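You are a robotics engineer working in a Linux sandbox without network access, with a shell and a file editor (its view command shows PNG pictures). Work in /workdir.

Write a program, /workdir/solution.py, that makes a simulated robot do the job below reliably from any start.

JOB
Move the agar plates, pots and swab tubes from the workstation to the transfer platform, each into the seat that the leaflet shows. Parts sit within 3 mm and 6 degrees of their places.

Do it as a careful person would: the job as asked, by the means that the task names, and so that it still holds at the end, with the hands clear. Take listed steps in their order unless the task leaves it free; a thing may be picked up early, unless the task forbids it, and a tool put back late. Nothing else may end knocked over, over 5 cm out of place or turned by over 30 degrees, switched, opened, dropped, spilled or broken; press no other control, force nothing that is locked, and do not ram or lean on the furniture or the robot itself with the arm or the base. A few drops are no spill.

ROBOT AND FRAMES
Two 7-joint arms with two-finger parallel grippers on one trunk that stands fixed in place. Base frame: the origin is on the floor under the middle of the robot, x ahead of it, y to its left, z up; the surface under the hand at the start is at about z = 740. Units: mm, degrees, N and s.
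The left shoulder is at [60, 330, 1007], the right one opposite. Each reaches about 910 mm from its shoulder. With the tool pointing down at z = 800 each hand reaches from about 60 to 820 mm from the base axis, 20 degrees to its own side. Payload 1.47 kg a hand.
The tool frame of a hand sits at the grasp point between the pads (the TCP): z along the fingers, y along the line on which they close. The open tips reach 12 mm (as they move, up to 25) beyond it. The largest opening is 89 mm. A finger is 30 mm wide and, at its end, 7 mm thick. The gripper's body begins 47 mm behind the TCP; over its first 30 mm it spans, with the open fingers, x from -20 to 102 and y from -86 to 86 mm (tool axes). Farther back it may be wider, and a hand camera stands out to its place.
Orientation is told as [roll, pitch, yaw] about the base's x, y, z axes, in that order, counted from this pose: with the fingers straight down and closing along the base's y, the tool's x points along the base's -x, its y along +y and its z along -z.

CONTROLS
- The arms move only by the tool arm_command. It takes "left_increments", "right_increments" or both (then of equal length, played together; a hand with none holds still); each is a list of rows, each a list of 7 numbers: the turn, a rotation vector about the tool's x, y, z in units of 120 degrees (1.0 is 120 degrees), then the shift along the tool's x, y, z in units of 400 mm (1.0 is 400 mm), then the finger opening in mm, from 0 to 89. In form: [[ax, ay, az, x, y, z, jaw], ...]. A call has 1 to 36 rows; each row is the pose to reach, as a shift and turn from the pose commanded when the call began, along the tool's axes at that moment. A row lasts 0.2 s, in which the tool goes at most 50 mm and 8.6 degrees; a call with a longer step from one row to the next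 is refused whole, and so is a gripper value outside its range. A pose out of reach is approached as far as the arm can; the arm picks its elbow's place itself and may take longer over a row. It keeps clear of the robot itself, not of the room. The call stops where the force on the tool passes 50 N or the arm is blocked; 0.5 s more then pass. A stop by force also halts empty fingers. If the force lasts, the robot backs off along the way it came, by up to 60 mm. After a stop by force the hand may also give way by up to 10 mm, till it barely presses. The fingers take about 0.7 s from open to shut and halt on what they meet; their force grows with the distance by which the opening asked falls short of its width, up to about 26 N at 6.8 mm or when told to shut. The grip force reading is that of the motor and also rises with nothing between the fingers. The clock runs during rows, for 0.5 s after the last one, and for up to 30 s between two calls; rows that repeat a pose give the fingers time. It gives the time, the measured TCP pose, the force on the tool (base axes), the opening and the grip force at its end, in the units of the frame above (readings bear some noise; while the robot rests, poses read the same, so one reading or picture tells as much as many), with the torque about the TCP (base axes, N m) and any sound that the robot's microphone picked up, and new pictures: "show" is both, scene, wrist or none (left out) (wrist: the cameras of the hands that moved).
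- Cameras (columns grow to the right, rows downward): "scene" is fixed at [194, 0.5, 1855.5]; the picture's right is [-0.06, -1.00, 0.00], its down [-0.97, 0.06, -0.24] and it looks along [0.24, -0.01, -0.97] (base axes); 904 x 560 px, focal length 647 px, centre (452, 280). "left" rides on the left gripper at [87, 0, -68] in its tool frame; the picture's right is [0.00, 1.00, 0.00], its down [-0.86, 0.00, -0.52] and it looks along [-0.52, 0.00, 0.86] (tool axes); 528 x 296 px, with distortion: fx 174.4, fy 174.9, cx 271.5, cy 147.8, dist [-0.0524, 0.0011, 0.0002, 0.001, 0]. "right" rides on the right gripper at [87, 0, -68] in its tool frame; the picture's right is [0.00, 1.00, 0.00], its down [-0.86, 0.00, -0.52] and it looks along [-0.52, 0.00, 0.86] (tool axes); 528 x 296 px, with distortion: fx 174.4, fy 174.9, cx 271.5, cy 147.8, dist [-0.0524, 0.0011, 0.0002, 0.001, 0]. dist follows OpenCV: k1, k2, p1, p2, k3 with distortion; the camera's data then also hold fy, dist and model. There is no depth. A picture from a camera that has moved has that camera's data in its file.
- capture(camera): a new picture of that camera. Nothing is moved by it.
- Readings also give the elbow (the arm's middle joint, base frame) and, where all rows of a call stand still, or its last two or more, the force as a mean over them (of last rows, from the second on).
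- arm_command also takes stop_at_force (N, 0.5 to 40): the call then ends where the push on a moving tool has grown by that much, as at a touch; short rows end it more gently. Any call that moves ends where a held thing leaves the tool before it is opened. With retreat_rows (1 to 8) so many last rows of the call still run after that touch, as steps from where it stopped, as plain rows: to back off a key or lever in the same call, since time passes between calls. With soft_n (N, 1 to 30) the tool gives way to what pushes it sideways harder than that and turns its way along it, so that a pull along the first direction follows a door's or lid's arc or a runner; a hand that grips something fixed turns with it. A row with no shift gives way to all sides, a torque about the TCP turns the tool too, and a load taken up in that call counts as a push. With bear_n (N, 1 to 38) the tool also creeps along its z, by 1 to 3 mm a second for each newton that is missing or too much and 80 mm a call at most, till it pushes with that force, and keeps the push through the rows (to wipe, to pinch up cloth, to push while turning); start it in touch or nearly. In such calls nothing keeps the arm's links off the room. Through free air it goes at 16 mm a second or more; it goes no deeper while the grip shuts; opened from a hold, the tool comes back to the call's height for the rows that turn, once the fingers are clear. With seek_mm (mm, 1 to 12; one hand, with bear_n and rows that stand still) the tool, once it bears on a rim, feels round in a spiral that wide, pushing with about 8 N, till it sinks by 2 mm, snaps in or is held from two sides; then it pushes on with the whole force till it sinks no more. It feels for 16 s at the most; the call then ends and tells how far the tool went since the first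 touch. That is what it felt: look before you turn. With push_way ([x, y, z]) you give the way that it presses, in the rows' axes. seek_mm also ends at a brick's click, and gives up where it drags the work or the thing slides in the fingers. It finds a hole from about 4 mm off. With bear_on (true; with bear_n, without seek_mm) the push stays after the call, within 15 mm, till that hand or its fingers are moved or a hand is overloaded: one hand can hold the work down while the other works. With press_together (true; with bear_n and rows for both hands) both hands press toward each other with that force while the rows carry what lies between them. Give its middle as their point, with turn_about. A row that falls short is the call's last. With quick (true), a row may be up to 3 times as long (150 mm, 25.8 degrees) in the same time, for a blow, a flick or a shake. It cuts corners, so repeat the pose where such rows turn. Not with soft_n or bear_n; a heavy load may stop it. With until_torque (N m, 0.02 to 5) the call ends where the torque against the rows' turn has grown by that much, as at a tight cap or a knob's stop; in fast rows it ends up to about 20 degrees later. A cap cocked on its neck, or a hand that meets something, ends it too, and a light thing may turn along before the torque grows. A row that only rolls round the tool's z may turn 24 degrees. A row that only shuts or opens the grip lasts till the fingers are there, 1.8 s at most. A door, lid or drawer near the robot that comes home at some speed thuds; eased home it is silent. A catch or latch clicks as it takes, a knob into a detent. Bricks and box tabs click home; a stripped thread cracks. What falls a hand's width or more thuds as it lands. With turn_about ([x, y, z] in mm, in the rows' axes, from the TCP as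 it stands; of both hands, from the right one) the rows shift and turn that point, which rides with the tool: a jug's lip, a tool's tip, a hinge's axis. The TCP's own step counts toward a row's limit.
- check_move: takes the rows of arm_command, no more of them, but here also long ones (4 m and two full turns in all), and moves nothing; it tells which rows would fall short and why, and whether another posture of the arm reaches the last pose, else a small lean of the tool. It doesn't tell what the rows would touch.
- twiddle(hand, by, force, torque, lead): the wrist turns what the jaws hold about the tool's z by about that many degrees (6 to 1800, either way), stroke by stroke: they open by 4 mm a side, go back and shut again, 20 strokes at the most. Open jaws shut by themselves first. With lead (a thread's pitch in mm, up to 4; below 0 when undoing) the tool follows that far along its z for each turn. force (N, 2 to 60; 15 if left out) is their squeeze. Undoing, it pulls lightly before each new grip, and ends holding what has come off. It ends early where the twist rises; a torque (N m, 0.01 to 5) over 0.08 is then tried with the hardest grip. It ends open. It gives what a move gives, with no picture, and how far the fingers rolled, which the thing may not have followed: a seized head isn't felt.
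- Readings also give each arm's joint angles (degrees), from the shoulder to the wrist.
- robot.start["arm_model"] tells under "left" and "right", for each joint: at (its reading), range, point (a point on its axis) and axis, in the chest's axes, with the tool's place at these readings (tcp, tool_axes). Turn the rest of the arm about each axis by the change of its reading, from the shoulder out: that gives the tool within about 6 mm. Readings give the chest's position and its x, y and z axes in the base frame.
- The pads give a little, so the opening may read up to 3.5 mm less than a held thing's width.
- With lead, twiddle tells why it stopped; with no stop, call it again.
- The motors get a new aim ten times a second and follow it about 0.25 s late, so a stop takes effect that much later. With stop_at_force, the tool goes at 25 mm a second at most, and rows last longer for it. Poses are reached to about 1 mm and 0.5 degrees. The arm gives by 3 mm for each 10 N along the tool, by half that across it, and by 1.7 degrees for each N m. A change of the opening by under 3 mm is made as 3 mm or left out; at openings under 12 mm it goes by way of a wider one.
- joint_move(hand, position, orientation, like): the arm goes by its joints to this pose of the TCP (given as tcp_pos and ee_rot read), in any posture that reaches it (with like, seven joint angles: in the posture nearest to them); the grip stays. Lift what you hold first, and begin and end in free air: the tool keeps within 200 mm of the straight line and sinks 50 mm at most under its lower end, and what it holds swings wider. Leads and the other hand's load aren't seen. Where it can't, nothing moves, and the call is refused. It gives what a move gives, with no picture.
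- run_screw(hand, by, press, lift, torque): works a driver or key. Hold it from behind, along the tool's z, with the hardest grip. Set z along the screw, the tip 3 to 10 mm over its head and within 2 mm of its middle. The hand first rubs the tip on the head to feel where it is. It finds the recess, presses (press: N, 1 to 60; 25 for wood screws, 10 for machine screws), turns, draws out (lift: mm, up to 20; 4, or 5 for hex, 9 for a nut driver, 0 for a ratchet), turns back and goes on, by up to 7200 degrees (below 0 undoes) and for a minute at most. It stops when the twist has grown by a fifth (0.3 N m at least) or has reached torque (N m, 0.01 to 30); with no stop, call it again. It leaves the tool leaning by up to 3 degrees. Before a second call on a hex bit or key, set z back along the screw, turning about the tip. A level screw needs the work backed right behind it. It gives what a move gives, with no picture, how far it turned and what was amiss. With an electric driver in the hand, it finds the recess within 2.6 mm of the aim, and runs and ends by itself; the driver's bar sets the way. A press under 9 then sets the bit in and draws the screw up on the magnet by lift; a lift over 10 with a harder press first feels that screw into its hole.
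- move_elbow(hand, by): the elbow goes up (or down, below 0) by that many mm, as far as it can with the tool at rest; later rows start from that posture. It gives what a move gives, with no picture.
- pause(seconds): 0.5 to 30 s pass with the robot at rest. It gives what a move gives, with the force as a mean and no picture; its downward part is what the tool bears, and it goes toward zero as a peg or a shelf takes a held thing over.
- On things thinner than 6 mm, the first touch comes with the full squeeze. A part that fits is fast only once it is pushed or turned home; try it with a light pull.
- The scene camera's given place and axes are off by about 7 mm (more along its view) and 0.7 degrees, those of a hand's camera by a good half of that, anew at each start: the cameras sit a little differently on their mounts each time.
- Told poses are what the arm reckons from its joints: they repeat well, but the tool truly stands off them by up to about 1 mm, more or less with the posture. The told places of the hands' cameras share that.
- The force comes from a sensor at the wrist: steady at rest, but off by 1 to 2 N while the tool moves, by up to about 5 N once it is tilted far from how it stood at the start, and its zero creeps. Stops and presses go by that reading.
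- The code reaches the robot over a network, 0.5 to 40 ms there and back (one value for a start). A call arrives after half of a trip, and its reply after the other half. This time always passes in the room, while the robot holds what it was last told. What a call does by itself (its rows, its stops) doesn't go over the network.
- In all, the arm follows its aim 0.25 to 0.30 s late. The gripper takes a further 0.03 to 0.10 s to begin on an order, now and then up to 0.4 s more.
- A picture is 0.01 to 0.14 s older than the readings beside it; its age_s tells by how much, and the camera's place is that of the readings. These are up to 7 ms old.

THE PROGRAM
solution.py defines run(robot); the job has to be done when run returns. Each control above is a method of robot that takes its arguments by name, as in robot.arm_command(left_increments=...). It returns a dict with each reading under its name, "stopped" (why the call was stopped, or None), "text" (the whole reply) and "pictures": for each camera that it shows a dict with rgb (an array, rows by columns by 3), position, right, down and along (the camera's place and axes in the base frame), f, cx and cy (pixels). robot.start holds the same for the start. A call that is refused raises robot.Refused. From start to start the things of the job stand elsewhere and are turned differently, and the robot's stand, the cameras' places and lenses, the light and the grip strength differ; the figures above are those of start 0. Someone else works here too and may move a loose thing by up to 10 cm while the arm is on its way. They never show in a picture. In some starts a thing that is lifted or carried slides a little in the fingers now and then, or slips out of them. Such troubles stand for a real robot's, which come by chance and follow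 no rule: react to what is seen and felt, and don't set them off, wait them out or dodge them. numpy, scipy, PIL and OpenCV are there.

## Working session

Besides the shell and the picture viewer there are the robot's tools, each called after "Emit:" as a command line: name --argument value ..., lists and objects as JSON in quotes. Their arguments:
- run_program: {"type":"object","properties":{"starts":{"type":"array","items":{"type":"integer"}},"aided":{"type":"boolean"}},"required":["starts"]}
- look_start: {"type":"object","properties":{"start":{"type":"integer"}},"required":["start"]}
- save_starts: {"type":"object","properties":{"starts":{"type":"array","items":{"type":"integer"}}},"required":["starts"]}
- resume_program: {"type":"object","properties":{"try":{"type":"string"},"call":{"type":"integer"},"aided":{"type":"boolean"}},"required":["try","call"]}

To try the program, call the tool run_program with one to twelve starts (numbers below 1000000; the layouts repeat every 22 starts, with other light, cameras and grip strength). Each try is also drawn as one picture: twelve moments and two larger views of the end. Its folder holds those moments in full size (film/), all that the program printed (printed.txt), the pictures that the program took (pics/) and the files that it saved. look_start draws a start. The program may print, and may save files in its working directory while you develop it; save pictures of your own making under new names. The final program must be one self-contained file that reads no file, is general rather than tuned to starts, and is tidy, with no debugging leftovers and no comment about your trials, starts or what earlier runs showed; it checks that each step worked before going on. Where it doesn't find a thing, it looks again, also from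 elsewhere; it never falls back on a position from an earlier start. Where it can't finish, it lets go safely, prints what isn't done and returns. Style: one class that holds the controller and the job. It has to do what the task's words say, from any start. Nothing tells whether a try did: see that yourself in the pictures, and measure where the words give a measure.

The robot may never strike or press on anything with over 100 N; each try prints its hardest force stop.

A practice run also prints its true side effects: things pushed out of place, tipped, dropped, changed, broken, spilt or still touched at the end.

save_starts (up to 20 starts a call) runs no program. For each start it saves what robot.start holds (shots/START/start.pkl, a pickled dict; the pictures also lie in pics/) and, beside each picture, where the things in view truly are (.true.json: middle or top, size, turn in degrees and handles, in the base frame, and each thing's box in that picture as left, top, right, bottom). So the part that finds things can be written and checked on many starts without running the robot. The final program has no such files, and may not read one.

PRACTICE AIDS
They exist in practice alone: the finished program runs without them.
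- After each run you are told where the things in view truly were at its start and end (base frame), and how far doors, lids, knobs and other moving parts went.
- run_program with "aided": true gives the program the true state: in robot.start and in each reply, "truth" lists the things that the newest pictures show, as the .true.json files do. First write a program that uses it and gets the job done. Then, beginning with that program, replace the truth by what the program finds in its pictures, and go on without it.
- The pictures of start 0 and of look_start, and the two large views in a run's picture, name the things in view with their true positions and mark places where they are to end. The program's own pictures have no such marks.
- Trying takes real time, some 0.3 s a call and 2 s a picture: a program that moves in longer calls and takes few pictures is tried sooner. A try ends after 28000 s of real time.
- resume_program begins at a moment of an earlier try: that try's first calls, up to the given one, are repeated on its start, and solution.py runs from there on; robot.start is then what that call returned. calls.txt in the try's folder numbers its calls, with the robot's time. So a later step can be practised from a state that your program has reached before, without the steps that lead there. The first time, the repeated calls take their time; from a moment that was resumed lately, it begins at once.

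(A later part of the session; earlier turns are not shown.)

```bash
cd /workdir; sed -n 760,1250p src/cell.py
```

```text
        self.park(self.other(hand))
        axes = self.attitude(lean, self.bearing(hand, target) + heading)
        inward = self.unit((self.arms[hand].shoulder - target) * [1, 1, 0])
        balls = self.hand_balls(WIDE_OPEN)
        solids = self.obstacles(other_hand=self.parking(self.other(hand)))
        for back, rise in product(range(0, 401, 25), (0, 40)):
            place = target - distance * axes[:, 2] + back * inward + rise * UP
            if (self.posture(hand, place[None], axes[None]).slack[0] > 15
                    and self.clearance(hand, place[None], axes[None], balls, solids) > 18):
                try:
                    self.reach(hand, place, axes, WIDE_OPEN)
                except Setback:
                    return None
                return self.look(hand)
        return None

    def looks(self, hand, lookouts):
        return [view for view in (self.look_at(hand, *where) for where in lookouts) if view]

    # ---------------------------------------------------------------- platform and leaflet

    @staticmethod
    def polygon(corners, spacing):
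        """Points along the sides of a polygon, and the directions of the sides there."""
        corners = np.array(corners, float)
        points, tangents = [], []
        for a, b in zip(corners, np.roll(corners, -1, axis=0)):
            length = np.linalg.norm(b - a)
            shares = np.linspace(0, 1, int(length / spacing) + 3)[1:-1, None]
            points.append(a + (b - a) * shares)
            tangents.append(np.tile((b - a) / length, (len(shares), 1)))
        return np.vstack(points), np.vstack(tangents)

    def platform_outline(self):
        curves = [self.polygon([(x0, y0, z), (x0, y1, z), (x1, y1, z), (x1, y0, z)], 6)
                  for (x0, x1), (y0, y1), (_, z) in (PLATE_ROW, POT_BLOCK, TUBE_BLOCK)]
        curves += [(RING * kind.bore + [x, y, FLOOR + kind.depth], np.cross(UP, RING))
                   for kind in KINDS for x, y in kind.seats]
        return [np.vstack(column) for column in zip(*curves)]

    def plan_outline(self):
        (x0, x1), (y0, y1), _ = DECK
        rings = [RING * kind.radius + [x, y, 0] for kind in (PLATE, POT) for x, y in kind.seats]
        curves = [self.polygon(self.on_plan(ring[::2]), 99) for ring in rings]
        curves.append(self.polygon(self.on_plan([(x0, y0), (x0, y1), (x1, y1), (x1, y0)]), 4))
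        half, length = SHEET_SIZE[0] / 2, SHEET_SIZE[1]
        curves.append(self.polygon(self.on_sheet(np.array([-half, half, half, -half]),
                                                 np.array([3, 3, length, length])), 12))
        return [np.vstack(column) for column in zip(*curves)]

    def edges(self, view, pixels, normals, reach, colour=None):
        """The strongest edges within reach of pixels along their normals, and which have one.

        With a colour, only edges count at which that colour ends.
        """
        steps = np.arange(-reach - 2, reach + 2.01, 0.25)
        probes = pixels[:, None] + normals[:, None] * steps[:, None]
        profile, steps = self.sample(view.image, probes), steps[8:-8]
        fall = profile[:, 4:-12] - profile[:, 12:-4]
        slope, least = np.linalg.norm(fall, axis=2), 0.08
        if colour:
            tint = self.sample(self.tint(view, colour), probes)
            ends = np.clip(3 * (tint[:, :-16] - tint[:, 16:]) / (tint[:, :-16] + 0.02) - 0.5, 0, 1)
            contrast = 0.07 * slope / (profile[:, 8:-8].mean(2) + 0.05)
            slope = ends * (contrast if colour == "black" else np.abs(self.chroma(fall)))
            least = 0.016
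        best = (slope * np.exp(-0.5 * (steps / reach) ** 2)).argmax(1)
        found = pixels + normals * steps[best, None]
        good = ((best > 0) & (best < len(steps) - 1) & (slope.max(1) > least)
                & self.shown(view, pixels) & self.shown(view, found))
        return good, found[good], normals[good]

    def across(self, view, points, tangents, mount=None):
        """The pixels of points on curves, and the normals of the curves there."""
        pixels = self.project(view, points, mount)
        along = self.unit(self.project(view, points + tangents, mount) - pixels)
        return pixels, along[:, ::-1] * [1, -1]

    def align(self, views, outline, start, prior, spread, reaches):
        """Fit a fixture's place (4 values) and the camera's mount (6) to the edges in the views.

        Gives those, how many edge points agree with them, and what share that is of those in view.
        """
        x = np.array(start, float)
        for reach in reaches:
            points, tangents = self.placed(x, outline[0]), outline[1] @ self.turn("z", x[3]).T
            matches = [self.edges(view, *self.across(view, points, tangents, x[4:]), reach)
                       for view in views]

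            def misfit(trial):
                moved = self.placed(trial, outline[0])
                return np.concatenate([
                    ((self.project(view, moved[good], trial[4:]) - found) * normals).sum(1)
                    for view, (good, found, normals) in zip(views, matches)])

            x = self.solve(misfit, x, prior, spread, reach / 4, 1.5, 3)
        agreeing = (np.abs(misfit(x)) < 0.6).sum()
        shown = sum(self.shown(view, self.project(view, points, x[4:])).sum() for view in views)
        return Record(place=x[:4], mount=x[4:], agreeing=agreeing, share=agreeing / max(shown, 1))

    def spot_platform(self, view):
        """The platform's rough place from its amber block and what lies beside it, or None."""
        spans = np.array(TUBE_BLOCK, float)
        corners, middle = np.array(list(product(*spans))), spans.mean(1)
        dark = [(87, y, POT_BLOCK[2][1]) for y in (-25, 32, 95)]
        light = [(x, y, PLATE_ROW[2][1]) for x in (-30, 30) for y in (-78, 0, 78)]
        options = []
        for blob, yaw in product(self.blobs(view, "amber"), range(-180, 180, 6)):
            if blob.whole < 0.55 or blob.area < 300:
                continue
            centre = self.at_height(view, blob.middle, self.table + middle[2])[0]
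            place = np.r_[centre - self.turn("z", yaw) @ middle, yaw]
            expected = self.extent(view, self.placed(place, corners))
            shift, _, misfit = self.compare(blob, expected)
            place[:3] += self.at_height(view, blob.middle + shift, centre[2])[0] - centre
            pixels = self.project(view, self.placed(place, dark + light))
            values, shown = self.sample(view.image, pixels).mean(1), self.shown(view, pixels)
            expected_dark = np.arange(len(values)) < len(dark)
            agree = np.where(expected_dark, values < 0.55, (values > 0.6) & (values < 1.45))
            if (misfit < 0.16 * expected.mean() and shown[expected_dark].any() and shown.mean() > 0.5
                    and agree[shown].mean() > 0.85):
                options.append((misfit / expected.mean(), place))
        return min(options, key=lambda option: option[0])[1] if options else None

    def calibrate(self, hand, views, settled):
        """Fit the hand camera's mount and the platform's place. Tells whether the views agree.

        A settled place is kept; it only gives way by as much as the two arms may disagree.
        """
        corners = np.array(list(product(*TUBE_BLOCK)), float)
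        prior = np.r_[self.platform, np.zeros(6)]
        spread = np.r_[[2, 2, 0.7, 0.3] if settled else [40, 40, 0.7, 10], 6, 6, 8, 0.7, 0.7, 0.7]
        blocks = []
        for view in views:
            expected = self.extent(view, self.placed(prior, corners))
            gaps = [(np.abs(blob.extent - expected)[blob.valid].mean(), i)
                    for i, blob in enumerate(self.blobs(view, "amber")) if blob.whole > 0.4]
            if gaps and min(gaps)[0] < 18:
                blocks.append(self.blobs(view, "amber")[min(gaps)[1]])
        starts = [prior]
        if blocks:
            def misfit(trial):
                moved = self.placed(trial, corners)
                return np.concatenate([(self.extent(b.view, moved, trial[4:]) - b.extent)[b.valid]
                                       for b in blocks])

            for scale in (8, 3, 1):
                starts[1:] = [self.solve(misfit, starts[-1], prior, spread, scale, 2, 3)]
        outline = self.platform_outline()
        best = max((self.align(views, outline, start, prior, spread, (9, 6, 4, 3, 2, 2))
                    for start in starts), key=lambda fit: fit.agreeing)
        if best.agreeing < 400 or best.share < 0.55:
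            return False
        self.mount[hand] = best.mount
        if not settled:
            self.platform, self.table = best.place, best.place[2]
        for view in views:
            self.prepare(view)
        return True

    def spot_leaflet(self, views):
        """The leaflet's place from the look of its plan, or None."""
        patches = [([(x, y) for x in (66, 108) for y in (-45, -75, -115, -152)], COLOURS["amber"][0]),
                   ([(x, y) for x in (64, 110) for y in (-22, 32, 95, 154)], (0.25, 0.25, 0.25)),
                   ([(x, y) for x in (-30, 30) for y in (-152, -78, 0, 78, 152)], (0.9, 0.9, 0.9)),
                   ([(x, y) for x in (-70, 145) for y in (-150, -75, 0, 75, 150)], (1.5, 1.5, 1.4))]
        probes = self.on_plan(np.vstack([points for points, _ in patches]))
        pattern = np.vstack([[rgb] * len(points) for points, rgb in patches]).ravel()
        pattern = self.unit(pattern - pattern.mean())
        anchor = self.on_plan(np.mean(TUBE_BLOCK, axis=1))
        guesses = []
        for view in views:
            for blob in self.blobs(view, "amber"):
                centre = self.at_height(view, blob.middle, self.table + anchor[2])[0]
                if blob.valid.all() and self.within(self.platform, centre)[0] > DECK[0][1]:
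                    guesses += [np.r_[centre - self.turn("z", yaw) @ anchor, yaw]
                                for yaw in self.platform[3] + np.arange(-30, 31, 2.5)]
        if not guesses:
            return None
        points = np.array([self.placed(guess, probes) for guess in guesses])
        votes = np.zeros(len(guesses))
        for view in views:
            pixels = self.project(view, points)
            seen = self.sample(view.image, pixels).reshape(len(guesses), -1)
            likeness = self.unit(seen - seen.mean(1, keepdims=True)) @ pattern
            votes += np.maximum(likeness - 0.5, 0) * (self.shown(view, pixels).mean(1) > 0.7)
        guesses = np.array(guesses)
        while votes.max() > 0.1:
            guess = guesses[votes.argmax()]
            fit = self.fit_leaflet(views, guess)
            if fit.share > 0.55:
                return fit.place
            votes[np.linalg.norm((guesses - guess) * [1, 1, 0, 4], axis=1) < 30] = 0
        return None

    def fit_leaflet(self, views, place):
        start = np.r_[place, self.mount[views[0].hand]]
        return self.align(views, self.plan_outline(), start, start, [10, 10, 1, 4] + [0] * 6,
                          (5, 4, 3, 2, 1.5))

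    def read_plan(self, views):
        """The parts in loading order, each with its seat, or None if the plan is not legible."""
        parts, platform = [], [self.block(self.platform, spans) for spans in (DECK, TUBE_BLOCK)]
        for kind in KINDS:
            tints = []
            for x, y in kind.seats:
                points = self.placed(self.leaflet,
                                     self.on_plan(RING[::4] * kind.radius * 0.35 + [x, y, 0]))
                readings = []
                for view in views:
                    pixels = self.project(view, points)
                    if (self.shown(view, pixels).all()
                            and not self.hidden(view, points, platform).any()):
                        readings.append((np.linalg.det(np.cov(pixels.T)),
                                         self.sample(view.image, pixels).mean(0)))
                if not readings:
                    return None
                sizes, colours = zip(*readings)
                tints.append(np.average(colours, axis=0, weights=np.square(sizes)))
            tints = np.array(tints)
            tints = self.unit((tints - tints.mean(0)).ravel())
            matches = []
            for order in permutations(kind.colours):
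                palette = np.array([INKS[colour] for colour in order])
                matches.append((self.unit((palette - palette.mean(0)).ravel()) @ tints, order))
            (second, _), (best, order) = sorted(matches)[-2:]
            if best < 0.93 or 1 - second < 1.5 * (1 - best):
                return None
            parts += [Record(name=f"{colour} {kind.name}", kind=kind, colour=colour, seat=seat,
                             foot=None, axis=UP, last=None, sights=[], failures=[],
                             steady=False, seated=False, staged=False, dropped=False, inverted=False)
                      for colour, seat in zip(order[::-1], kind.seats[::-1])]
        return parts

    def spot_swab_box(self, views):
        """A solid round the large pink print of the box of swabs, if there is one."""
        height, best = self.table + SWAB_BOX_HEIGHT, None
        for view in views:
            outlines = [self.at_height(view, blob.outline, height)
                        for blob in self.blobs(view, "pink")]
            outlines = [o for o in outlines if 90 < np.ptp(o, axis=0).max() < 260]
            if outlines:
                points = np.vstack(outlines)
                span = np.linalg.norm(points.mean(0) - view.place)
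                if best is None or span < best[0]:
                    best = span, points
        if best is None:
            return None
        low, high = best[1].min(0), best[1].max(0)
        spans = [(low[0], max(high[0], low[0] + 110)), (low[1] - 5, high[1] + 5), (self.table, height)]
        return self.block(np.zeros(4), spans)

    # ---------------------------------------------------------------- finding the parts

    @staticmethod
    def middle(kind):
        """How far the middle of the mark is from the foot."""
        return (kind.mark[1] + kind.mark[2]) / 2

    @staticmethod
    def marks(part):
        """The coloured cylinders by which a part is recognised."""
        return [(part.colour, part.kind.mark)] + ([part.kind.filling] if part.kind.filling else [])

    def patches(self, view, part):
        """The blobs that may be the part; one that fell may show its pale side or lie on the mat."""
        faint = part.dropped and (part.kind is PLATE or part.colour == "black")
        blobs = self.blobs(view, part.colour, faint)
        return [blob for blob in blobs if blob.whole > 0.5]

    @staticmethod
    def scale(view, points):
        """Pixels to the mm at points."""
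        place, axes = view.camera
        return view.lens[0, 0] / np.maximum((points - place) @ axes[:, 2], 1)

    def support(self, points):
        """The height of what lies under points."""
        heights = np.full(np.shape(points)[:-1], self.table)
        fixtures = [(self.rack, MAT)] if self.rack is not None else []
        fixtures += [(self.platform, spans) for spans in (DECK, PLATE_ROW, POT_BLOCK, TUBE_BLOCK)]
        for place, spans in fixtures:
            local, (low, high) = self.within(place, points), np.transpose(spans)
            over = ((local > low - 20 * UP) & (local < high + 999 * UP)).all(-1)
            heights[over] = place[2] + high[2]
        for kind in KINDS:
            gaps = np.linalg.norm(local[..., None, :2] - np.array(kind.seats), axis=-1).min(-1)
            heights[(gaps < kind.bore) & (heights > self.table + FLOOR)] = self.table + FLOOR
        return heights

    def pale(self, view, part, foot):
        """Whether a plate that has been dropped looks as its underside does."""
        if part.kind is not PLATE or not part.dropped:
            return False
        disc = np.vstack([foot + 12 * UP + RING * radius for radius in (6, 12, 18)])
        colours = self.sample(view.image, self.project(view, disc))
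        return np.percentile(self.saturation(colours), 90) < PALE[part.colour]

    def trace(self, view, colour, mark, foot, axis, reach, solids):
        """Edges near the outline of a coloured cylinder, and the share of it that the view shows."""
        points = self.cylinder(foot, axis, mark[0], mark[1:])
        hull = cv2.convexHull(self.project(view, points).astype(np.float32), returnPoints=False)
        rim, tangents = self.polygon(points[hull.ravel()], mark[0] / 4)
        pixels, normals = self.across(view, rim, tangents)
        glare = self.sample(view.image, pixels - 2 * normals).min(1) > 1.4
        shown = self.shown(view, pixels + 3 * normals) & ~glare & ~self.hidden(view, rim, solids)
        reach = np.clip(reach * self.scale(view, foot + axis * mark[1]), 1.5, 25)
        good, found, normals = self.edges(view, pixels, normals, reach, colour)
        return Record(view=view, points=rim[good & shown], found=found[shown[good]], reach=reach,
                      normals=normals[shown[good]], count=len(rim), shown=shown.mean())

    def fit(self, part, views, foot, axis, spread, reach):
        """The pose within reach of this one whose outlines agree best with the views.

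        The spread tells how far the mark may shift along x, y and z, swing sideways and tip. For
        each mark and view the result also tells which shares of the outline are shown and agree.
        The filling of a lying part adds to the evidence of each view, and to the trust in all.
        """
        hinge = self.unit(np.cross(UP, axis) + [0, 1e-6, 0])
        hinges, middle = np.array([np.cross(axis, hinge), hinge]), self.middle(part.kind)
        centre, marks = foot + axis * middle, self.marks(part)[:2 if spread[3] else 1]
        solids = self.scenery([part.name])

        def moved(x, points, undo=False):
            turn = Rotation.from_rotvec(x[3:] @ hinges, degrees=True).as_matrix()
            return (points - centre - x[:3]) @ turn + centre if undo else (
                (points - centre) @ turn.T + centre + x[:3])

        def gaps(x, trace):
            pixels = self.project(trace.view, moved(x, trace.points))
            return ((pixels - trace.found) * trace.normals).sum(1) / max(1, trace.reach / 3)

        x, pose = np.zeros(5), (foot, axis)
        for span in (reach, reach / 2, 1):
            traces = [self.trace(view, *mark, *pose, span, solids) for mark in marks for view in views]
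            for trace in traces:
                trace.points = moved(x, trace.points, undo=True)
            x = self.solve(lambda trial: np.concatenate([gaps(trial, trace) for trace in traces]),
                           x, np.zeros(5), spread, 0.8, 1.2, 3)
            pose = moved(x, foot), self.unit(moved(x, centre) - moved(x, foot))
        shown, agreed = np.transpose([(trace.shown, np.exp(-gaps(x, trace) ** 2 / 2).sum() / trace.count)
                                      for trace in traces]).reshape(2, len(marks), -1)
        quality = agreed.sum(1) / np.maximum(shown.sum(1), 0.6)
        weights = np.array([1, 0.4 * (pose[1][2] < 0.7)])[:len(marks)]
        return Record(foot=pose[0], axis=pose[1], views=views, shown=shown, agreed=agreed,
                      quality=quality, evidence=weights @ agreed, trust=weights @ quality)

    def spots(self, part, views):
        """Free places where the sight lines to patches of the part's colour and size meet."""
        blobs = [blob for view in views for blob in self.patches(view, part)]
        if len(blobs) < 2:
            return []
        radius = part.kind.mark[0]
        eyes = np.array([blob.view.camera[0] for blob in blobs])
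        rays = np.vstack([self.rays(blob.view, blob.middle) for blob in blobs])
        a, b = np.nonzero(np.triu(rays @ rays.T < 0.98))
        normal = np.cross(rays[a], rays[b])
        along = (np.cross(eyes[b] - eyes[a], rays[b]) * normal).sum(1) / (normal ** 2).sum(1)
        skew = ((eyes[b] - eyes[a]) * self.unit(normal)).sum(1)
        points = eyes[a] + rays[a] * along[:, None] + self.unit(normal) * skew[:, None] / 2
        low, high = np.transpose([*BENCH, (self.table, self.table + 150)])
        points = points[(np.abs(skew) < radius) & ((points > low) & (points < high)).all(1)]
        ground = self.support(points[:, None] + 25 * RING[::4]).max(1)
        points = points[points[:, 2] < ground + part.kind.height + 12]
        for solid in self.scenery([other.name for other in self.parts if not other.seated]):
            points = points[self.distance(solid, points) > 1]
        hits = np.zeros((len(views), len(points)))
        for blob, eye, ray in zip(blobs, eyes, rays):
            size = radius * self.scale(blob.view, points)
            miss = np.linalg.norm(np.cross(points - eye, ray), axis=1) / (0.5 * radius + 2)
            hit = (1 - miss ** 2) * (blob.area > 0.6 * size ** 2) * (blob.area < 11 * size ** 2)
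            row = hits[[view is blob.view for view in views].index(True)]
            row[:] = np.maximum(row, hit)
        usual = np.array([self.middle(part.kind), part.kind.radius])
        rise = points[:, 2] - self.support(points)
        votes = 0.4 * (np.abs(rise[:, None] - usual).min(1) < 7)
        for view, row in zip(views, hits if len(points) else ()):
            weight = np.minimum(radius * self.scale(view, points) / 8, 1) ** 2
            votes += weight * (row - 0.3 * self.shown(view, self.project(view, points)))
        spots = []
        for i in np.argsort(-votes):
            if (hits[:, i] > 0).sum() > 1 and all(np.linalg.norm(points[i] - spot) > 2 * radius
                                                  for spot in spots):
                spots.append(points[i])
        return spots[:8]

    def directions(self, part, views, centre):
        """The likeliest axes of a part whose mark is round this point."""
        kind = part.kind
        axes = SPHERE[SPHERE[:, 2] > -0.01] if kind is PLATE else SPHERE
        feet = centre - axes * self.middle(kind)
        side = self.unit(np.cross(UP, axes))
        rings = RING[::4, :2] @ np.stack([side, np.cross(axes, side)], axis=1)
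        scores = np.where(feet[:, 2] - kind.bore * np.hypot(*axes.T[:2]) > self.table - 9, 0, -np.inf)
        for view, (colour, (radius, low, high)) in product(views, self.marks(part)):
            for height in np.linspace(low, high, 7)[1::2]:
                pixels = self.project(view, (feet + axes * height)[:, None] + 0.75 * radius * rings)
                seen = self.sample(self.tint(view, colour), pixels) * self.shown(view, pixels)
                scores += np.minimum(seen, 0.1).mean(1)
        best = []
        while len(best) < 3 and scores.max() > 0:
            best.append(axes[scores.argmax()])
            scores[axes @ best[-1] > 0.85] = -np.inf
        return best

    def nearest_views(self, part, views, centre):
        solids = self.scenery([part.name])
        points = centre + 0.6 * part.kind.mark[0] * RING[::8]
        views = [view for view in views if self.shown(view, self.project(view, points)).all()
                 and not self.hidden(view, points, solids).any()]
        return sorted(views, key=lambda view: np.linalg.norm(view.place - centre))[:5]

    def find(self, part, views):
        """The pose of the part that several of the views agree on, or None."""
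        kind, best = part.kind, None
        solids, deck = self.obstacles([part.name]), self.block(self.platform, DECK)
        for centre in self.spots(part, views):
            near = self.nearest_views(part, views, centre)
            for axis in [UP] + self.directions(part, near, centre) if len(near) > 1 else ():
                found = self.fit(part, near, centre - axis * self.middle(kind), axis,
                                 (9, 9, 9, 12, 12), 0.25 * kind.radius + 3)
                ends = self.cylinder(found.foot, found.axis, kind.bore, (0, kind.height))
                resting = min(self.distance(solid, ends).min() for solid in solids) < 11
                upright = found.axis[2] > 0.96
                found.merit = (found.agreed - 0.35 * found.shown).sum() + 0.5 * upright
                core = found.foot + np.outer(np.arange(8, kind.height, 2), found.axis)
                if (resting and self.distance(deck, core).min() > 0 and found.trust > 0.6
                        and (upright or found.quality[-1] > 0.3) and (found.evidence > 0.45).sum() > 1
                        and (best is None or found.merit > best.merit)):
                    best = found
            if best and best.quality.min() > 0.5 and best.agreed[0].sum() > 3.5:
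                break
        return best

    def adopt(self, part, found):
        """Take a finding as the part's pose; one that nearly rests on a level is put exactly so."""
        kind, foot, axis, views = part.kind, found.foot, found.axis, found.views
        centre = foot + axis * self.middle(kind)
        if axis[2] > 0.7:
            level = float(self.support(centre))
            inner, rim, outer = (self.support(centre + RING * reach)
                                 for reach in (5, kind.bore - 1.5, kind.sprawl))
            even = inner.min() == level == rim.max() or kind is TUBE
            doubt = 20 if kind is TUBE else 10 if outer.max() == level else 5
            flat = np.r_[centre[:2], level], UP, (9, 9, 0, 0, 0)
            foot[2] = max(foot[2], min(level, outer.min()))
        else:
            way = self.unit(self.unit(axis * [1, 1, 0]) + np.tan(np.radians(kind.slope)) * UP)
            levels = self.support(np.linspace(foot, centre + axis * 7, 6))
            even, doubt = np.ptp(levels) == 0 and kind is not PLATE, 10
            flat = (np.r_[centre[:2], levels[0] + kind.radius] - way * self.middle(kind), way,
                    (9, 9, 0, 9, 0))
        part.steady = False
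        if even:
            rest = self.fit(part, views, *flat, 3)
            near = self.angle(rest.axis, axis) < doubt and abs(rest.foot[2] - foot[2]) < 4
            if rest.agreed.sum() > (0.75 if near else 0.97) * found.agreed[:len(rest.agreed)].sum():
                foot, axis, part.steady = rest.foot, rest.axis, True
        part.foot, part.axis, part.last, part.sights = foot, axis, foot, views
        part.inverted = axis[2] > 0.7 and all(self.pale(view, part, foot) for view in views)

    def lose(self, part, place):
        part.foot, part.axis, part.last, part.seated, part.sights = None, UP, place, False, []

    def confirm(self, view, part, foot, axis):
        """The part's exact pose if its outline is seen within a few mm of this one, else None."""
        found = self.fit(part, [view], foot, axis, (4, 4, 0, 6 * (axis[2] < 0.7), 0), 5)
        return found if found.trust > 0.62 else None

    def in_seat(self, view, part):
        found = self.confirm(view, part, self.seat(part), UP)
        limit = 2.8 if part.kind is PLATE else 4
        return found is not None and np.linalg.norm(found.foot - self.seat(part)) < limit

    def sits(self, view, part):
        """Whether the view shows the part in its seat; if so, it counts as seated."""
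        if not self.in_seat(view, part) or self.pale(view, part, self.seat(part)):
            return False
        part.foot, part.axis, part.steady, part.seated = self.seat(part), UP, True, True
        return True

    def shifted(self, view, part):
        """The pose of a standing part that has been pushed aside, if the view shows it clearly."""
        kind, middle, options = part.kind, self.middle(part.kind), []
        for blob in self.patches(view, part):
            centre = self.at_height(view, blob.middle, self.table + 3 + middle)[0]
            level = float(self.support(centre))
            foot = self.at_height(view, blob.middle, level + middle)[0] - middle * UP
            if (np.linalg.norm(foot - part.foot) < 170 and level < self.table + FLOOR
                    and 1 < blob.area / (kind.mark[0] * self.scale(view, centre)) ** 2 < 11):
                options.append(self.fit(part, [view], foot, UP, (9, 9, 1.5, 4, 4), 8))
```

```bash
cd /workdir; sed -n 1250,1810p src/cell.py
```

```text
                options.append(self.fit(part, [view], foot, UP, (9, 9, 1.5, 4, 4), 8))
        options = [found for found in options if found.quality[0] > 0.72]
        return max(options, key=lambda found: found.agreed.sum(), default=None)

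    def follow(self, view, part):
        """Measure a part anew where it was, or else nearby. Tells whether its pose is still known.

        A view in which a lying part is all but hidden changes nothing.
        """
        found = self.confirm(view, part, part.foot, part.axis) if part.steady else None
        if found:
            part.foot, part.axis, part.last = found.foot, found.axis, found.foot
            part.inverted &= self.pale(view, part, found.foot)
            return True
        found = self.fit(part, [view] + part.sights[:4], part.foot, part.axis, (4, 4, 2, 6, 6), 4)
        if found.shown[0, 0] < 0.35 and part.axis[2] < 0.7:
            return True
        if found.evidence[0] < 0.5 * max(found.shown[0, 0], 0.5):
            found = self.shifted(view, part) if part.axis[2] > 0.7 else None
        if found:
            self.adopt(part, found)
        return bool(found)

    def follow_others(self, view, target):
        """Notice standing parts near the camera that have been moved. Tells whether any was."""
        moved = False
        for part in self.parts:
            if (part is target or part.foot is None or part.seated or part.axis[2] < 0.7
                    or part.kind is TUBE or np.linalg.norm(part.foot - view.place) > 350):
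                continue
            there = self.fit(part, [view], part.foot, part.axis, (4, 4, 0, 0, 0), 5)
            if there.shown[0, 0] > 0.6 and there.quality[0] < 0.4:
                found = self.shifted(view, part)
                if found:
                    self.adopt(part, found)
                    moved = True
        return moved

    def spot_rack(self, views):
        """The rack's place from the tubes that stand in it and the edges of its mat, or None."""
        feet = [part.foot for part in self.parts
                if part.kind is TUBE and part.foot is not None and part.axis[2] > 0.9]
        if not feet:
            return None
        curves = [self.polygon([(x0, y0, z), (x0, y1, z), (x1, y1, z), (x1, y0, z)], 8)
                  for (x0, x1), (y0, y1), (_, z) in (MAT, RACK)]
        outline = [np.vstack(column) for column in zip(*curves)]
        middle = np.median(feet, axis=0)
        fits = []
        for shift in (0, -0.5, 0.5, -1, 1) if len(feet) < len(TUBE.seats) else (0,):
            start = np.r_[middle[0], middle[1] + shift * RACK_PITCH, self.table, self.platform[3],
                          self.mount[views[0].hand]]
            fits.append(self.align(views, outline, start, start, [6, 6, 0, 4] + [0] * 6, (4, 3, 2)))
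        return max(fits, key=lambda fit: fit.agreeing).place

    # ---------------------------------------------------------------- survey

    def bench_lookouts(self, hand, second=False):
        side = 1 if hand == "left" else -1
        stops = ([(380, 380, 0, 270), (620, 380, 15, 235), (800, 200, 25, 180), (640, 20, 10, 120),
                  (380, 60, 0, 90)] if not second else
                 [(330, 220, 0, 40), (560, 200, 0, 50), (760, 400, 20, 140), (880, 80, 35, 200),
                  (500, 500, 0, 300)])
        return [(np.array([x, y * side, self.table]), 230, lean, heading)
                for x, y, lean, heading in stops]

    def deck_lookouts(self):
        """Low viewpoints from which the camera sees under the edges of the deck."""
        lookouts = []
        for x, y, facing in ((-140, -110, 0), (-140, 0, 0), (-140, 110, 0), (40, 260, -90),
                             (40, -260, 90)):
            target = self.placed(self.platform, (x, y, 0))
            heading = (self.platform[3] + facing - self.bearing(self.seater, target)) % 360
            lookouts.append((target, 50, 0, np.clip(heading, 30, 330)))
        return lookouts

    def find_platform(self):
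        for hand, y in product(HANDS, (-230, -30, -380, 200)):
            view = self.look_at(hand, np.array([570, y, self.table]), 270, -15, 330)
            self.platform = self.spot_platform(view) if view else None
            if self.platform is not None:
                self.seater = min(HANDS, key=lambda h: np.linalg.norm(
                    (self.arms[h].shoulder - self.platform[:3])[:2]))
                return
        raise Setback("the transfer platform was not found")

    def study_platform(self, hand):
        """Calibrate the hand's camera on views from all round the platform."""
        stops = [(10, 0, 190, 0, 320), (30, -70, 130, 0, 270), (10, 0, 200, 15, 180),
                 (30, 70, 130, 0, 90), (10, 0, 150, 0, 40)]
        for extra in (0, 50):
            views = self.looks(hand, [
                (self.placed(self.platform, (x, y, FLOOR)), distance + extra, lean, heading)
                for x, y, distance, lean, heading in stops])
            if len(views) > 2 and self.calibrate(hand, views, settled=hand != self.seater):
                return views
            stops.reverse()
        raise Setback(f"the {hand} camera could not measure the platform")

    def read_leaflet(self, views):
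        hand = self.seater
        for y in (-150, 0, 150, None):
            self.leaflet = self.spot_leaflet(views)
            if self.leaflet is not None or y is None:
                break
            views += self.looks(hand, [(self.placed(self.platform, (70, y, FLOOR)), 140, 0, 320)])
        if self.leaflet is None:
            raise Setback("the leaflet was not found")
        close = []
        for y, distance, heading in ((-130, 55, 270), (60, 55, 80), (-160, 70, 300), (0, 70, 50)):
            target = self.placed(self.leaflet, self.on_plan((-70, y, 0)) - [45, 0, 0])
            target[2] = self.table + TUBE_BLOCK[2][1]
            close += self.looks(hand, [(target, distance, 0, heading)])
            if close:
                self.leaflet = self.fit_leaflet(close, self.leaflet).place
                parts = self.read_plan(views + close)
                if parts:
                    return parts
        raise Setback("the leaflet could not be read")

    def collect(self, parts, views):
        for part in reversed(parts):
            found = self.find(part, views)
            if found:
                self.adopt(part, found)

    def survey(self):
        self.find_platform()
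        views = self.study_platform(self.seater)
        self.parts = self.read_leaflet(views)
        other = self.other(self.seater)
        views += self.looks(self.seater, self.bench_lookouts(self.seater)[3:])
        views += self.study_platform(other)
        for second in (False, True):
            views += self.looks(other, self.bench_lookouts(other, second))
            self.swab_box = self.spot_swab_box(views)
            self.collect([part for part in self.parts if part.kind is TUBE], views)
            self.rack = self.spot_rack([view for view in views if view.hand == other])
            self.collect(self.parts, views)
            if all(part.foot is not None for part in self.parts):
                break
        self.overview = views

    def search(self, part):
        """Look for a part round where it last was, then under the deck and all over the bench."""
        lookouts = []
        if part.last is not None:
            hand = min(HANDS, key=lambda h: np.linalg.norm(self.arms[h].shoulder - part.last))
            target = np.r_[part.last[:2], self.table]
            lookouts += [(hand, (target, 210, lean, heading))
                         for lean, heading in ((15, 180), (0, 280), (0, 80), (0, 325))]
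        lookouts += [(self.seater, where) for where in self.deck_lookouts()]
        for second, hand in product((False, True), HANDS):
            lookouts += [(hand, where) for where in self.bench_lookouts(hand, second)]
        views = []
        for hand, where in lookouts:
            views += self.looks(hand, [where])
            if views and self.sits(views[-1], part):
                return
            found = self.find(part, views)
            if found:
                centre = found.foot + found.axis * self.middle(part.kind)
                hand = min(HANDS, key=lambda h: np.linalg.norm(self.arms[h].shoulder - centre))
                views += self.looks(hand, [(centre, 110, lean, heading)
                                           for lean, heading in ((0, 300), (15, 180), (0, 60))])
                found = self.find(part, views)
            if found:
                self.adopt(part, found)
                return
        raise Impasse(f"the {part.name} was not found")

    # ---------------------------------------------------------------- planning

    def hold(self, hand, part, lean, grip, rim):
        """How a part sits in the hand at this lean to its axis, with the tips above a rim."""
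        (height, width), lying = grip, part.axis[2] < 0.7 and part.kind is not PLATE
        tip = self.fingertip(width)
        axis = self.turn("y", -lean) @ -UP
        slant = np.radians(lean - 90 * np.sign(lean) * lying)
        sink = width / 2 - 2 if lying else height - rim
        contact = (tip - 12) * UP
        if 12 * np.cos(slant) + 15 * abs(np.sin(slant)) > sink:
            side = -1 if slant < 0 else 1
            back = min(15, 0.35 * sink / max(abs(np.tan(slant)), 1e-6))
            contact = ([-15 * side, 0, tip]
                       + self.turn("y", -np.degrees(slant)) @ [side * back, 0, -sink])
        return Record(hand=hand, part=part, style=(hand, lean, grip), height=height, width=width,
                      frame=self.attitude(lean, 0), axis=axis, foot=contact - height * axis)

    def hold_by_ends(self, hand, part, side, offset):
        """How a lying part sits in the hand with a finger on each end, off their middles."""
        width, frame = part.kind.height, self.turn("x", 90 * side) @ TOOL_DOWN
        contact = np.array([offset, 0, self.fingertip(width) - min(part.kind.bore - 3, 12)])
        return Record(hand=hand, part=part, style=(hand, side, offset), height=width / 2, width=width,
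                      frame=frame, axis=UP @ frame, foot=contact - width / 2 * UP @ frame)

    def stance(self, load, foot, axis, spin):
        """The tool's pose that has the load in the given pose, spun about its axis."""
        axes = self.frame_along(axis) @ self.turn("z", spin) @ load.frame
        return foot - axes @ load.foot, axes

    def best_stance(self, load, foot, axis, solids, plays, shunned=(), after=None):
        """The best spin and finger play for a hand that comes straight down, or None.

        It stays away from shunned spins, and near the last joint's angle in a stance before it.
        """
        for play in plays:
            best = self.best_spin(load, foot, axis, solids, play, shunned, after)
            if best:
                return best
        return None

    def best_spin(self, load, foot, axis, solids, play, shunned, after):
        hand, width = load.hand, load.width
        spins = np.degrees(np.arctan2(axis[1], axis[0])) + np.arange(0, 360, 10)
        places, axes = map(np.array, zip(*(self.stance(load, foot, axis, spin) for spin in spins)))
        arm = self.posture(hand, places, axes)
        roll = np.abs(arm.joints[:, 6])
        ease = (np.minimum(arm.slack, 30) / 10 - arm.twist / 25 - np.maximum(arm.flex - 105, 0) / 8
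                - np.maximum(roll - 120, 0) / 12 - np.maximum(290 - arm.span, 0) / 15)
        if after is not None:
            ease -= np.abs(arm.joints[:, 6] - after) / 40
        for spin in shunned:
            ease -= 4 * (np.abs((spins - spin + 180) % 360 - 180) < 35)
        shut, wide = self.hand_balls(width), self.hand_balls(min(width + play, WIDE_OPEN))
        balls = np.vstack([shut[0], wide[0]]), np.r_[shut[1], wide[1]]
        best = None
        upright = (np.abs(axes[:, 2, 1]) < 0.4) & (axes[:, 2, 2] < 0)
        for i in sorted(np.flatnonzero(arm.ok & upright), key=lambda i: -ease[i]):
            if best and ease[i] + 8 <= best.merit:
                break
            if self.clearance(hand, places[[i]], axes[[i]], balls, solids, 2) < 0.8:
                continue
            column = places[i] + np.outer([6, 20, 45, 90], UP)
            gap = self.clearance(hand, column, axes[[i] * 4], balls, solids, 8)
            if gap > 3 and (best is None or ease[i] + gap > best.merit):
                best = Record(merit=ease[i] + gap, spin=spins[i], play=play, place=places[i],
                              axes=axes[i], roll=arm.joints[i, 6])
        return best

    def seat(self, part):
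        return self.placed(self.platform, (*part.seat, FLOOR))

    def bare(self, spot):
        """Whether the survey showed plain table round a spot."""
        points = np.vstack([spot + RING * radius for radius in (15, 30, 45, 60)])
        for view in self.overview:
            pixels = self.project(view, points)
            if self.shown(view, pixels).all() and np.linalg.norm(view.place - spot) < 520:
                colours = self.sample(view.image, pixels)
                if np.abs(colours / np.median(colours, axis=0) - 1).max() < 0.3:
                    return True
        return False

    def staging_spots(self, part):
        """Free spots on the table in reach of both arms, the roomiest first."""
        solids = self.obstacles(but=[part.name])[1:]
        spots = np.array([(x, y, self.table) for x, y in STAGING])
        room = np.min([self.distance(solid, spots + 3 * UP) for solid in solids], axis=0)
        merit = np.minimum(room, 110) - 0.1 * np.linalg.norm(spots[:, :2] - [450, -30], axis=1)
        return [spots[i] for i in np.argsort(-merit) if room[i] > 55 and self.bare(spots[i])][:3]

    def beds(self, part, spots):
        """Poses of the part lying on these spots from which the seating arm can stand it up."""
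        kind = part.kind
        solids = self.obstacles([part.name], self.parking(self.other(self.seater)))
        for spot, swing in product(spots, (60, 100, -100, -60)):
            axis = self.turn("yz", [90, self.bearing(self.seater, spot) + swing]) @ UP
            foot = spot + kind.radius * UP - axis * kind.height / 2
            lain = Record(kind=kind, foot=foot, axis=axis)
            for lean in LYING_LEANS:
                load = self.hold(self.seater, lain, lean, kind.grips[0], 6)
                if self.best_stance(load, foot, axis, solids, (9,)) and (
                        kind is not TUBE or self.best_stance(load, self.seat(part), UP, solids, (8,))):
                    yield foot, axis
                    break

    def moves(self, part, stage):
        """The moves to consider for a part, best first, each as a hold and the goal's pose."""
        kind, lying, spots = part.kind, part.axis[2] < 0.7, self.staging_spots(part)
        leans = LYING_LEANS if lying else LEANS
        rim = 4 if part.steady and self.support(part.foot) < self.table + FLOOR - 1 else 6
        ready = kind is TUBE or (part.steady and not part.inverted and not lying)
        direct = [(self.hold(self.seater, part, lean, kind.grips[0], 6), self.seat(part), UP)
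                  for lean in leans if ready and not stage]
        gentle = sum(lean <= kind.lean or lying for lean in leans)
        yield from direct[:gentle]
        if part.inverted and part.steady and not stage:
            for hand, spot, azimuth in product(HANDS, spots, range(0, 360, 45)):
                yield (self.hold(hand, part, leans[-1], kind.grips[0], rim),
                       spot + FLIP_HEIGHT * UP, self.turn("yz", [FLIP, azimuth]) @ UP)
        if kind is not TUBE and (stage or not ready or not part.staged):
            for lean, hand, spot in product(leans, HANDS, spots):
                yield self.hold(hand, part, lean, kind.grips[0], rim), spot, UP
        yield from direct[gentle:]
        if lying or (kind is TUBE and not part.steady):
            holds = [self.hold(hand, part, lean, grip, rim)
                     for lean, grip, hand in product(SHIFTING_LEANS, kind.grips, HANDS)]
            holds += [self.hold_by_ends(hand, part, side, offset)
                      for offset, hand, side in product((0, 10, -10), HANDS, (1, -1)) if lying]
            for load, bed in product(holds, self.beds(part, spots[:2])):
                yield load, *bed

    def way_out(self, load, pick, solids):
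        """The level shift that draws a part from under the deck's edge, or None if none does."""
        part, under = load.part, self.block(self.platform, LEG_ROOM)
        points = self.cylinder(part.foot, part.axis, part.kind.radius,
                               np.linspace(0, part.kind.height, 7))
        along, balls = self.unit(part.axis * [1, 1, 0]), self.hand_balls(load.width)
        for way, length in product([along, -along, *RING[::4]], range(0, 100, 10)):
            path = pick.place + np.linspace(0, way * length, 6)
            if self.distance(under, points + way * length).min() > 4 and self.clearance(
                    load.hand, path, np.array([pick.axes] * len(path)), balls, solids, 2) > 0:
                return way * length
        return None

    def best_pick(self, load, solids):
        """The best stance for taking a part where it is, unlike those that have failed; or None."""
        part = load.part
        shunned = [spin for style, place, spin in part.failures
                   if style == load.style and np.linalg.norm(place - part.foot) < 15]
        pick = len(shunned) < 2 and self.best_stance(load, part.foot, part.axis, solids, (18, 9),
                                                     shunned)
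        if pick:
            pick.out = self.way_out(load, pick, solids)
        return pick if pick and pick.out is not None else None

    def plan(self, part, stage=False):
        """The easiest move that takes the part to its seat or nearer to it, or None."""
        picks = {}
        for load, foot, axis in self.moves(part, stage):
            hand, key = load.hand, (load.style, *load.foot)
            solids = self.obstacles([part.name], self.parking(self.other(hand)))
            if key not in picks:
                picks[key] = self.best_pick(load, solids)
            pick = picks[key]
            put = pick and self.best_stance(load, foot, axis, solids, (8,), after=pick.roll)
            if put and self.route(hand, self.polar(hand, pick.place + pick.out + 36 * UP, pick.axes),
                                  self.polar(hand, put.place + 45 * UP, put.axes),
                                  self.hand_balls(load.width, load), solids, load):
                return Record(load=load, pick=pick, foot=foot, axis=axis,
                              seats=np.array_equal(foot, self.seat(part)))
        return None

    # ---------------------------------------------------------------- picking and placing

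    def sight(self, hand, part):
        """Look at the part that is to be taken. Tells whether the plan for it still holds."""
        foot, axis, rest = part.foot, part.axis, (part.steady, part.inverted)
        view = self.look(hand)
        if not self.follow(view, part):
            self.lose(part, foot)
            raise Setback(f"the {part.name} is not where it was")
        return (not self.follow_others(view, part) and (part.steady, part.inverted) == rest
                and np.linalg.norm(part.foot - foot) < 8 and self.angle(part.axis, axis) < 15)

    def grasp_pose(self, load, axes):
        """The pose for taking the part as it now lies, with the tool's axes nearest to these."""
        part = load.part
        spun = self.frame_along(part.axis).T @ axes @ load.frame.T
        spin = np.degrees(np.arctan2(spun[1, 0] - spun[0, 1], spun[0, 0] + spun[1, 1]))
        return self.stance(load, part.foot, part.axis, spin)

    def pick(self, load, stance):
        """Take the part. Tells whether it was taken, which it is not if things have moved."""
        hand, part, width, axes = load.hand, load.part, load.width, stance.axes
        self.travel(hand, stance.place + 85 * UP, axes, min(width + stance.play, WIDE_OPEN))
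        for height in (36, 0):
            if not self.sight(hand, part):
                return False
            place, axes = self.grasp_pose(load, axes)
            if self.lower(hand, place + height * UP, axes):
                self.slide(hand, np.r_[self.pose(hand)[0][:2], place[2] + 85])
                raise Setback(f"the fingers met something beside the {part.name}")
        self.set_jaw(hand, 0)
        if abs(self.state[hand + "_width"] - width + 1) > 3.5:
            self.set_jaw(hand, width + stance.play)
            self.slide(hand, place + 85 * UP, step=15)
            raise Setback(f"the fingers did not close on the {part.name}")
        place, axes = self.pose(hand)
        contact = (part.foot + part.axis * load.height - place) @ axes * [1, 0, 1]
        load.foot = contact - load.axis * load.height
        self.load, part.seated = load, False
        if stance.out.any():
            self.slide(hand, place + stance.out + 2 * UP, step=8, stop_at_force=8)
        self.slide(hand, self.pose(hand)[0] + 36 * UP, step=12)
        return True

    def insert(self, place, axes, depth):
        """Lower the load to a pose in a bore of this depth. Tells whether it went in.

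        A hand that stops short has met the rim, unless the load has slid in the fingers.
        """
        hand, part = self.load.hand, self.load.part
        press = dict(bear_n=5, push_way=(-UP @ axes).tolist())

        def short():
            return self.pose(hand)[0][2] - place[2]

        def entered():
            return short() < max(1.8, depth - 4) or self.in_seat(self.look(hand), part)

        for spiral in (5, 8, 12):
            if not self.lower(hand, place - 7 * UP, axes):
                return False
            if short() < 1.8 or not depth:
                return short() < 20
            if entered():
                self.slide(hand, self.pose(hand)[0], settle=8, **press)
                return True
            self.slide(hand, self.pose(hand)[0], seek_mm=spiral, **press)
            if entered():
                return True
            self.slide(hand, self.pose(hand)[0] + 10 * UP, step=10)
        return False

    def put(self, foot, axis):
        """Carry the load to a pose, lower it there by feel and let go.

        A plate that is being turned over is let go just above the table, past its tipping point.
        """
        load = self.load
        hand, part = load.hand, load.part
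        solids = self.obstacles(other_hand=self.parking(self.other(hand)))
        stance = self.best_stance(load, foot, axis, solids, (14, 8),
                                  after=self.state[hand + "_joint angles"][6])
        if stance is None:
            raise Setback(f"there is no room to set the {part.name} down")
        in_bore = np.array_equal(foot, self.seat(part)) or (
            part.kind is TUBE and axis[2] > 0.7 and foot[2] > self.table + 1)
        depth = part.kind.depth if in_bore else 0
        place, axes = stance.place, stance.axes
        self.travel(hand, place + (depth + 24) * UP, axes)
        if axis[2] < -0.2:
            self.lower(hand, place, axes)
            self.release(stance.play)
            part.dropped = True
            return
        if not self.insert(place, axes, depth):
            raise Setback(f"the {part.name} did not go down where it should")
        self.release(stance.play)
        part.foot, part.axis, part.steady = foot, axis, True

    def release(self, play):
        load, self.load = self.load, None
        place = self.pose(load.hand)[0]
        self.lose(load.part, place)
        self.set_jaw(load.hand, load.width + play)
        self.slide(load.hand, place + 45 * UP, step=15, settle=1)

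    def put_back(self):
        """Free the hand after a setback: set the load aside, back or else down where it is."""
        hand, part = self.load.hand, self.load.part
        spots, back = self.staging_spots(part), [(part.foot, part.axis)]
        if part.kind is not TUBE:
            poses = [(spot, UP) for spot in spots] + back
        else:
            racked = part.steady and part.axis[2] > 0.7
            poses = (back if racked else []) + list(self.beds(part, spots)) + back
        for foot, axis in poses:
            if self.load:
                self.attempt(self.put, foot, axis)
        if self.load:
            place, axes = self.pose(hand)
            self.attempt(self.lower, hand, np.r_[place[:2], self.table], axes)
        if self.load:
            self.attempt(self.release, 12)

    # ---------------------------------------------------------------- the job

    @staticmethod
    def attempt(step, *arguments):
        """Take a step. Gives the setback if there is one."""
        try:
            step(*arguments)
        except Setback as setback:
            print(f"Setback: {setback}.")
            return setback
        return None

    def plan_around(self, part):
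        """A move that takes a neighbour out of the part's way, or None."""
        loose = [other for other in self.parts if other is not part and other.foot is not None
                 and not other.seated and np.linalg.norm(other.foot - part.foot) < 200]
        loose.sort(key=lambda other: np.linalg.norm(other.foot - part.foot))
        return next(filter(None, (self.plan(other, stage=True) for other in loose)), None)

    def advance(self, part):
        """Make one move that brings the part to its seat or nearer to it."""
        if part.foot is None:
            self.search(part)
            if part.seated:
                return
        move = self.plan(part) or self.plan_around(part)
        if move is None:
            self.lose(part, part.foot)
            raise Impasse(f"no way to take the {part.name} was found")
        hand, part = move.load.hand, move.load.part
        start = part.foot
        try:
            if not self.pick(move.load, move.pick):
                return
            self.put(move.foot, move.axis)
        except Setback:
            part.failures.append((move.load.style, start, move.pick.spin))
            if not (self.load or part.steady or part.foot is None):
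                self.lose(part, start)
            raise
        part.staged = not move.seats
        if part.foot is not None:
            view = self.look(hand)
            if not (self.sits(view, part) if move.seats else self.follow(view, part)):
                self.lose(part, move.foot)

    def load_part(self, part):
        impasses = 0
        for _ in range(MOVES_PER_PART):
            if part.seated or impasses == IMPASSES_PER_PART:
                return
            impasses += isinstance(self.attempt(self.advance, part), Impasse)
            if self.load:
                self.put_back()

    def inspect(self):
        """Look over the platform; a seated part that is no longer seen in its seat is lost."""
        doubtful = [part for part in self.parts if part.seated]
        for x, y, lean, heading in ((20, 0, 0, 325), (40, -80, 0, 270), (40, 80, 0, 90),
                                    (20, 0, 15, 180), (40, -80, 0, 90)):
            if doubtful:
                target = self.placed(self.platform, (x, y, FLOOR))
                for view in self.looks(self.seater, [(target, 150, lean, heading)]):
                    doubtful = [part for part in doubtful if not self.sits(view, part)]
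        for part in doubtful:
            self.lose(part, part.foot)

    def run(self):
        try:
            self.survey()
            for _ in range(ROUNDS):
                for part in self.parts:
                    self.load_part(part)
                self.inspect()
                if all(part.seated for part in self.parts):
                    break
        except Setback as setback:
            print(f"Stopped: {setback}.")
        for hand in HANDS:
            self.attempt(self.park, hand)
        missing = [part.name for part in self.parts if not part.seated]
        if missing or not self.parts:
            print("Not done: not in their seats are " + (", ".join(missing) or "all parts") + ".")
        else:
            print("Done: all parts are in their seats.")


def run(robot):
    Loader(robot).run()
```

```bash
cd /workdir; cat dev/t29.py; cat dev/t21.py; cat dev/t23.py; cat dev/ed.py; cat dev/rep.sh; cat dev/wrap.sh
```

```text
from cover import *
import glob,cell_v3
class L(Loader):
    def route(s,*a):
        s.last=super().route(*a); return s.last
def cost(c,hand,cs):
    pl,ax=c.sweep(hand,[cs[0],*cs]); j=c.posture(hand,pl,ax).joints
    return len(pl),round((np.abs(np.diff(j[:,[0,4,6]],axis=0))@[0.3,1,0.25]+0.2).sum()/12,1)
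for r in sys.argv[1].split(','):
    c=world('/workdir/runs/'+r); c.__class__=L; print(r,c.platform.round())
    for p in c.parts:
        if p.kind is not PLATE:
            t=time.time(); m=c.plan(p); t=time.time()-t
            if m and m.seats and c.within(c.platform,p.foot)[0]>40:
                pts=[c.within(c.platform,c.sweep('right',[q,q])[0][0]).round().astype(int).tolist() for q in c.last[1:-1]]
                print('  ',p.name[:9],m.load.style[1],pts,cost(c,'right',c.last),'%.1fs'%t)
        p.foot=c.seat(p); p.seated=True
from t18 import *
from cover import show
for a in sys.argv[1:]:
    r,a,b,i=a.split(':'); c=load('/workdir/runs/'+r); c.overview=[view(c,k) for k in range(19)]; T=state(c,int(b)); p=c.parts[int(i)]; p.foot=None; p.dropped=True
    vs=[]
    for k in range(int(a),int(b)+1):
        vs.append(view(c,k)); f=c.find(p,vs)
        if f: break
    if not f: print(r,'not found'); continue
    c.adopt(p,f); t=time.time(); m=c.plan(p); print(r,k,f.quality.round(2),err(c,p,T),c.within(c.platform,[p.foot,p.foot+p.axis*p.kind.height]).round().tolist(),show(m),m and m.pick.out,'%.1f'%(time.time()-t))
from t18 import *
r,i=sys.argv[1].split(':'); c=load('/workdir/runs/'+r); p=c.parts[int(i)]; tiles=[]
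for k in map(int,sys.argv[2].split(',')):
    v=view(c,k); t=np.array(v.truth[tname(p)]['centre']); u=c.project(v,t[None])[0]; s=float(c.scale(v,t))
    half=max(14,60*s); M=np.array([[110/half,0,110-u[0]*110/half],[0,110/half,110-u[1]*110/half]])
    im=cv2.warpAffine((np.clip(v.image/1.3,0,1)**0.8*255).astype(np.uint8),M,(220,220),flags=cv2.INTER_CUBIC)
    for b in c.patches(v,p): cv2.polylines(im,[(b.outline@M[:,:2].T+M[:,2]).round().astype(np.int32)],True,(0,255,0),1)
    cv2.putText(im,str(k),(3,14),0,0.5,(255,0,0)); tiles.append(im)
while len(tiles)%5: tiles.append(0*tiles[0])
cv2.imwrite('/workdir/v/m.png',np.vstack([np.hstack(tiles[i:i+5]) for i in range(0,len(tiles),5)])[...,::-1])
class Ed:
    def __init__(s,f='/workdir/src/cell.py'): s.f=f; s.s=open(f).read()
    def rep(s,a,b):
        assert s.s.count(a)==1,(s.s.count(a),a)
        s.s=s.s.replace(a,b)
    def between(s,a,b,new):
        assert s.s.count(a)==1,(s.s.count(a),a)
        i=s.s.index(a); j=s.s.index(b,i)
        s.s=s.s[:i]+new+s.s[j:]
    def done(s): open(s.f,'w').write(s.s); compile(s.s,s.f,'exec')
#!/bin/bash
# usage: rep.sh NNN
for d in /workdir/runs/$1_*; do echo "== $(basename $d)"; grep -E "FORCED|SLIP|STATS|no truth|INV|SETBACK|SLID|SEEK|PRESS|NOT SIT|OTHER|SEARCHED|STOPPED|REFUSED|FAIL|MISSING|RESULT|Error|File|None|False|inspect \['" $d/dev.txt | sed 's/ cpu[0-9]*//' | cut -c1-${2:-190} | head -${3:-30}; done
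#!/bin/bash
printf "import sys\nsys.path.insert(0,'/workdir/src'); sys.path.insert(0,'/workdir/dev')\nfrom $1 import run\n" > /workdir/solution.py
```

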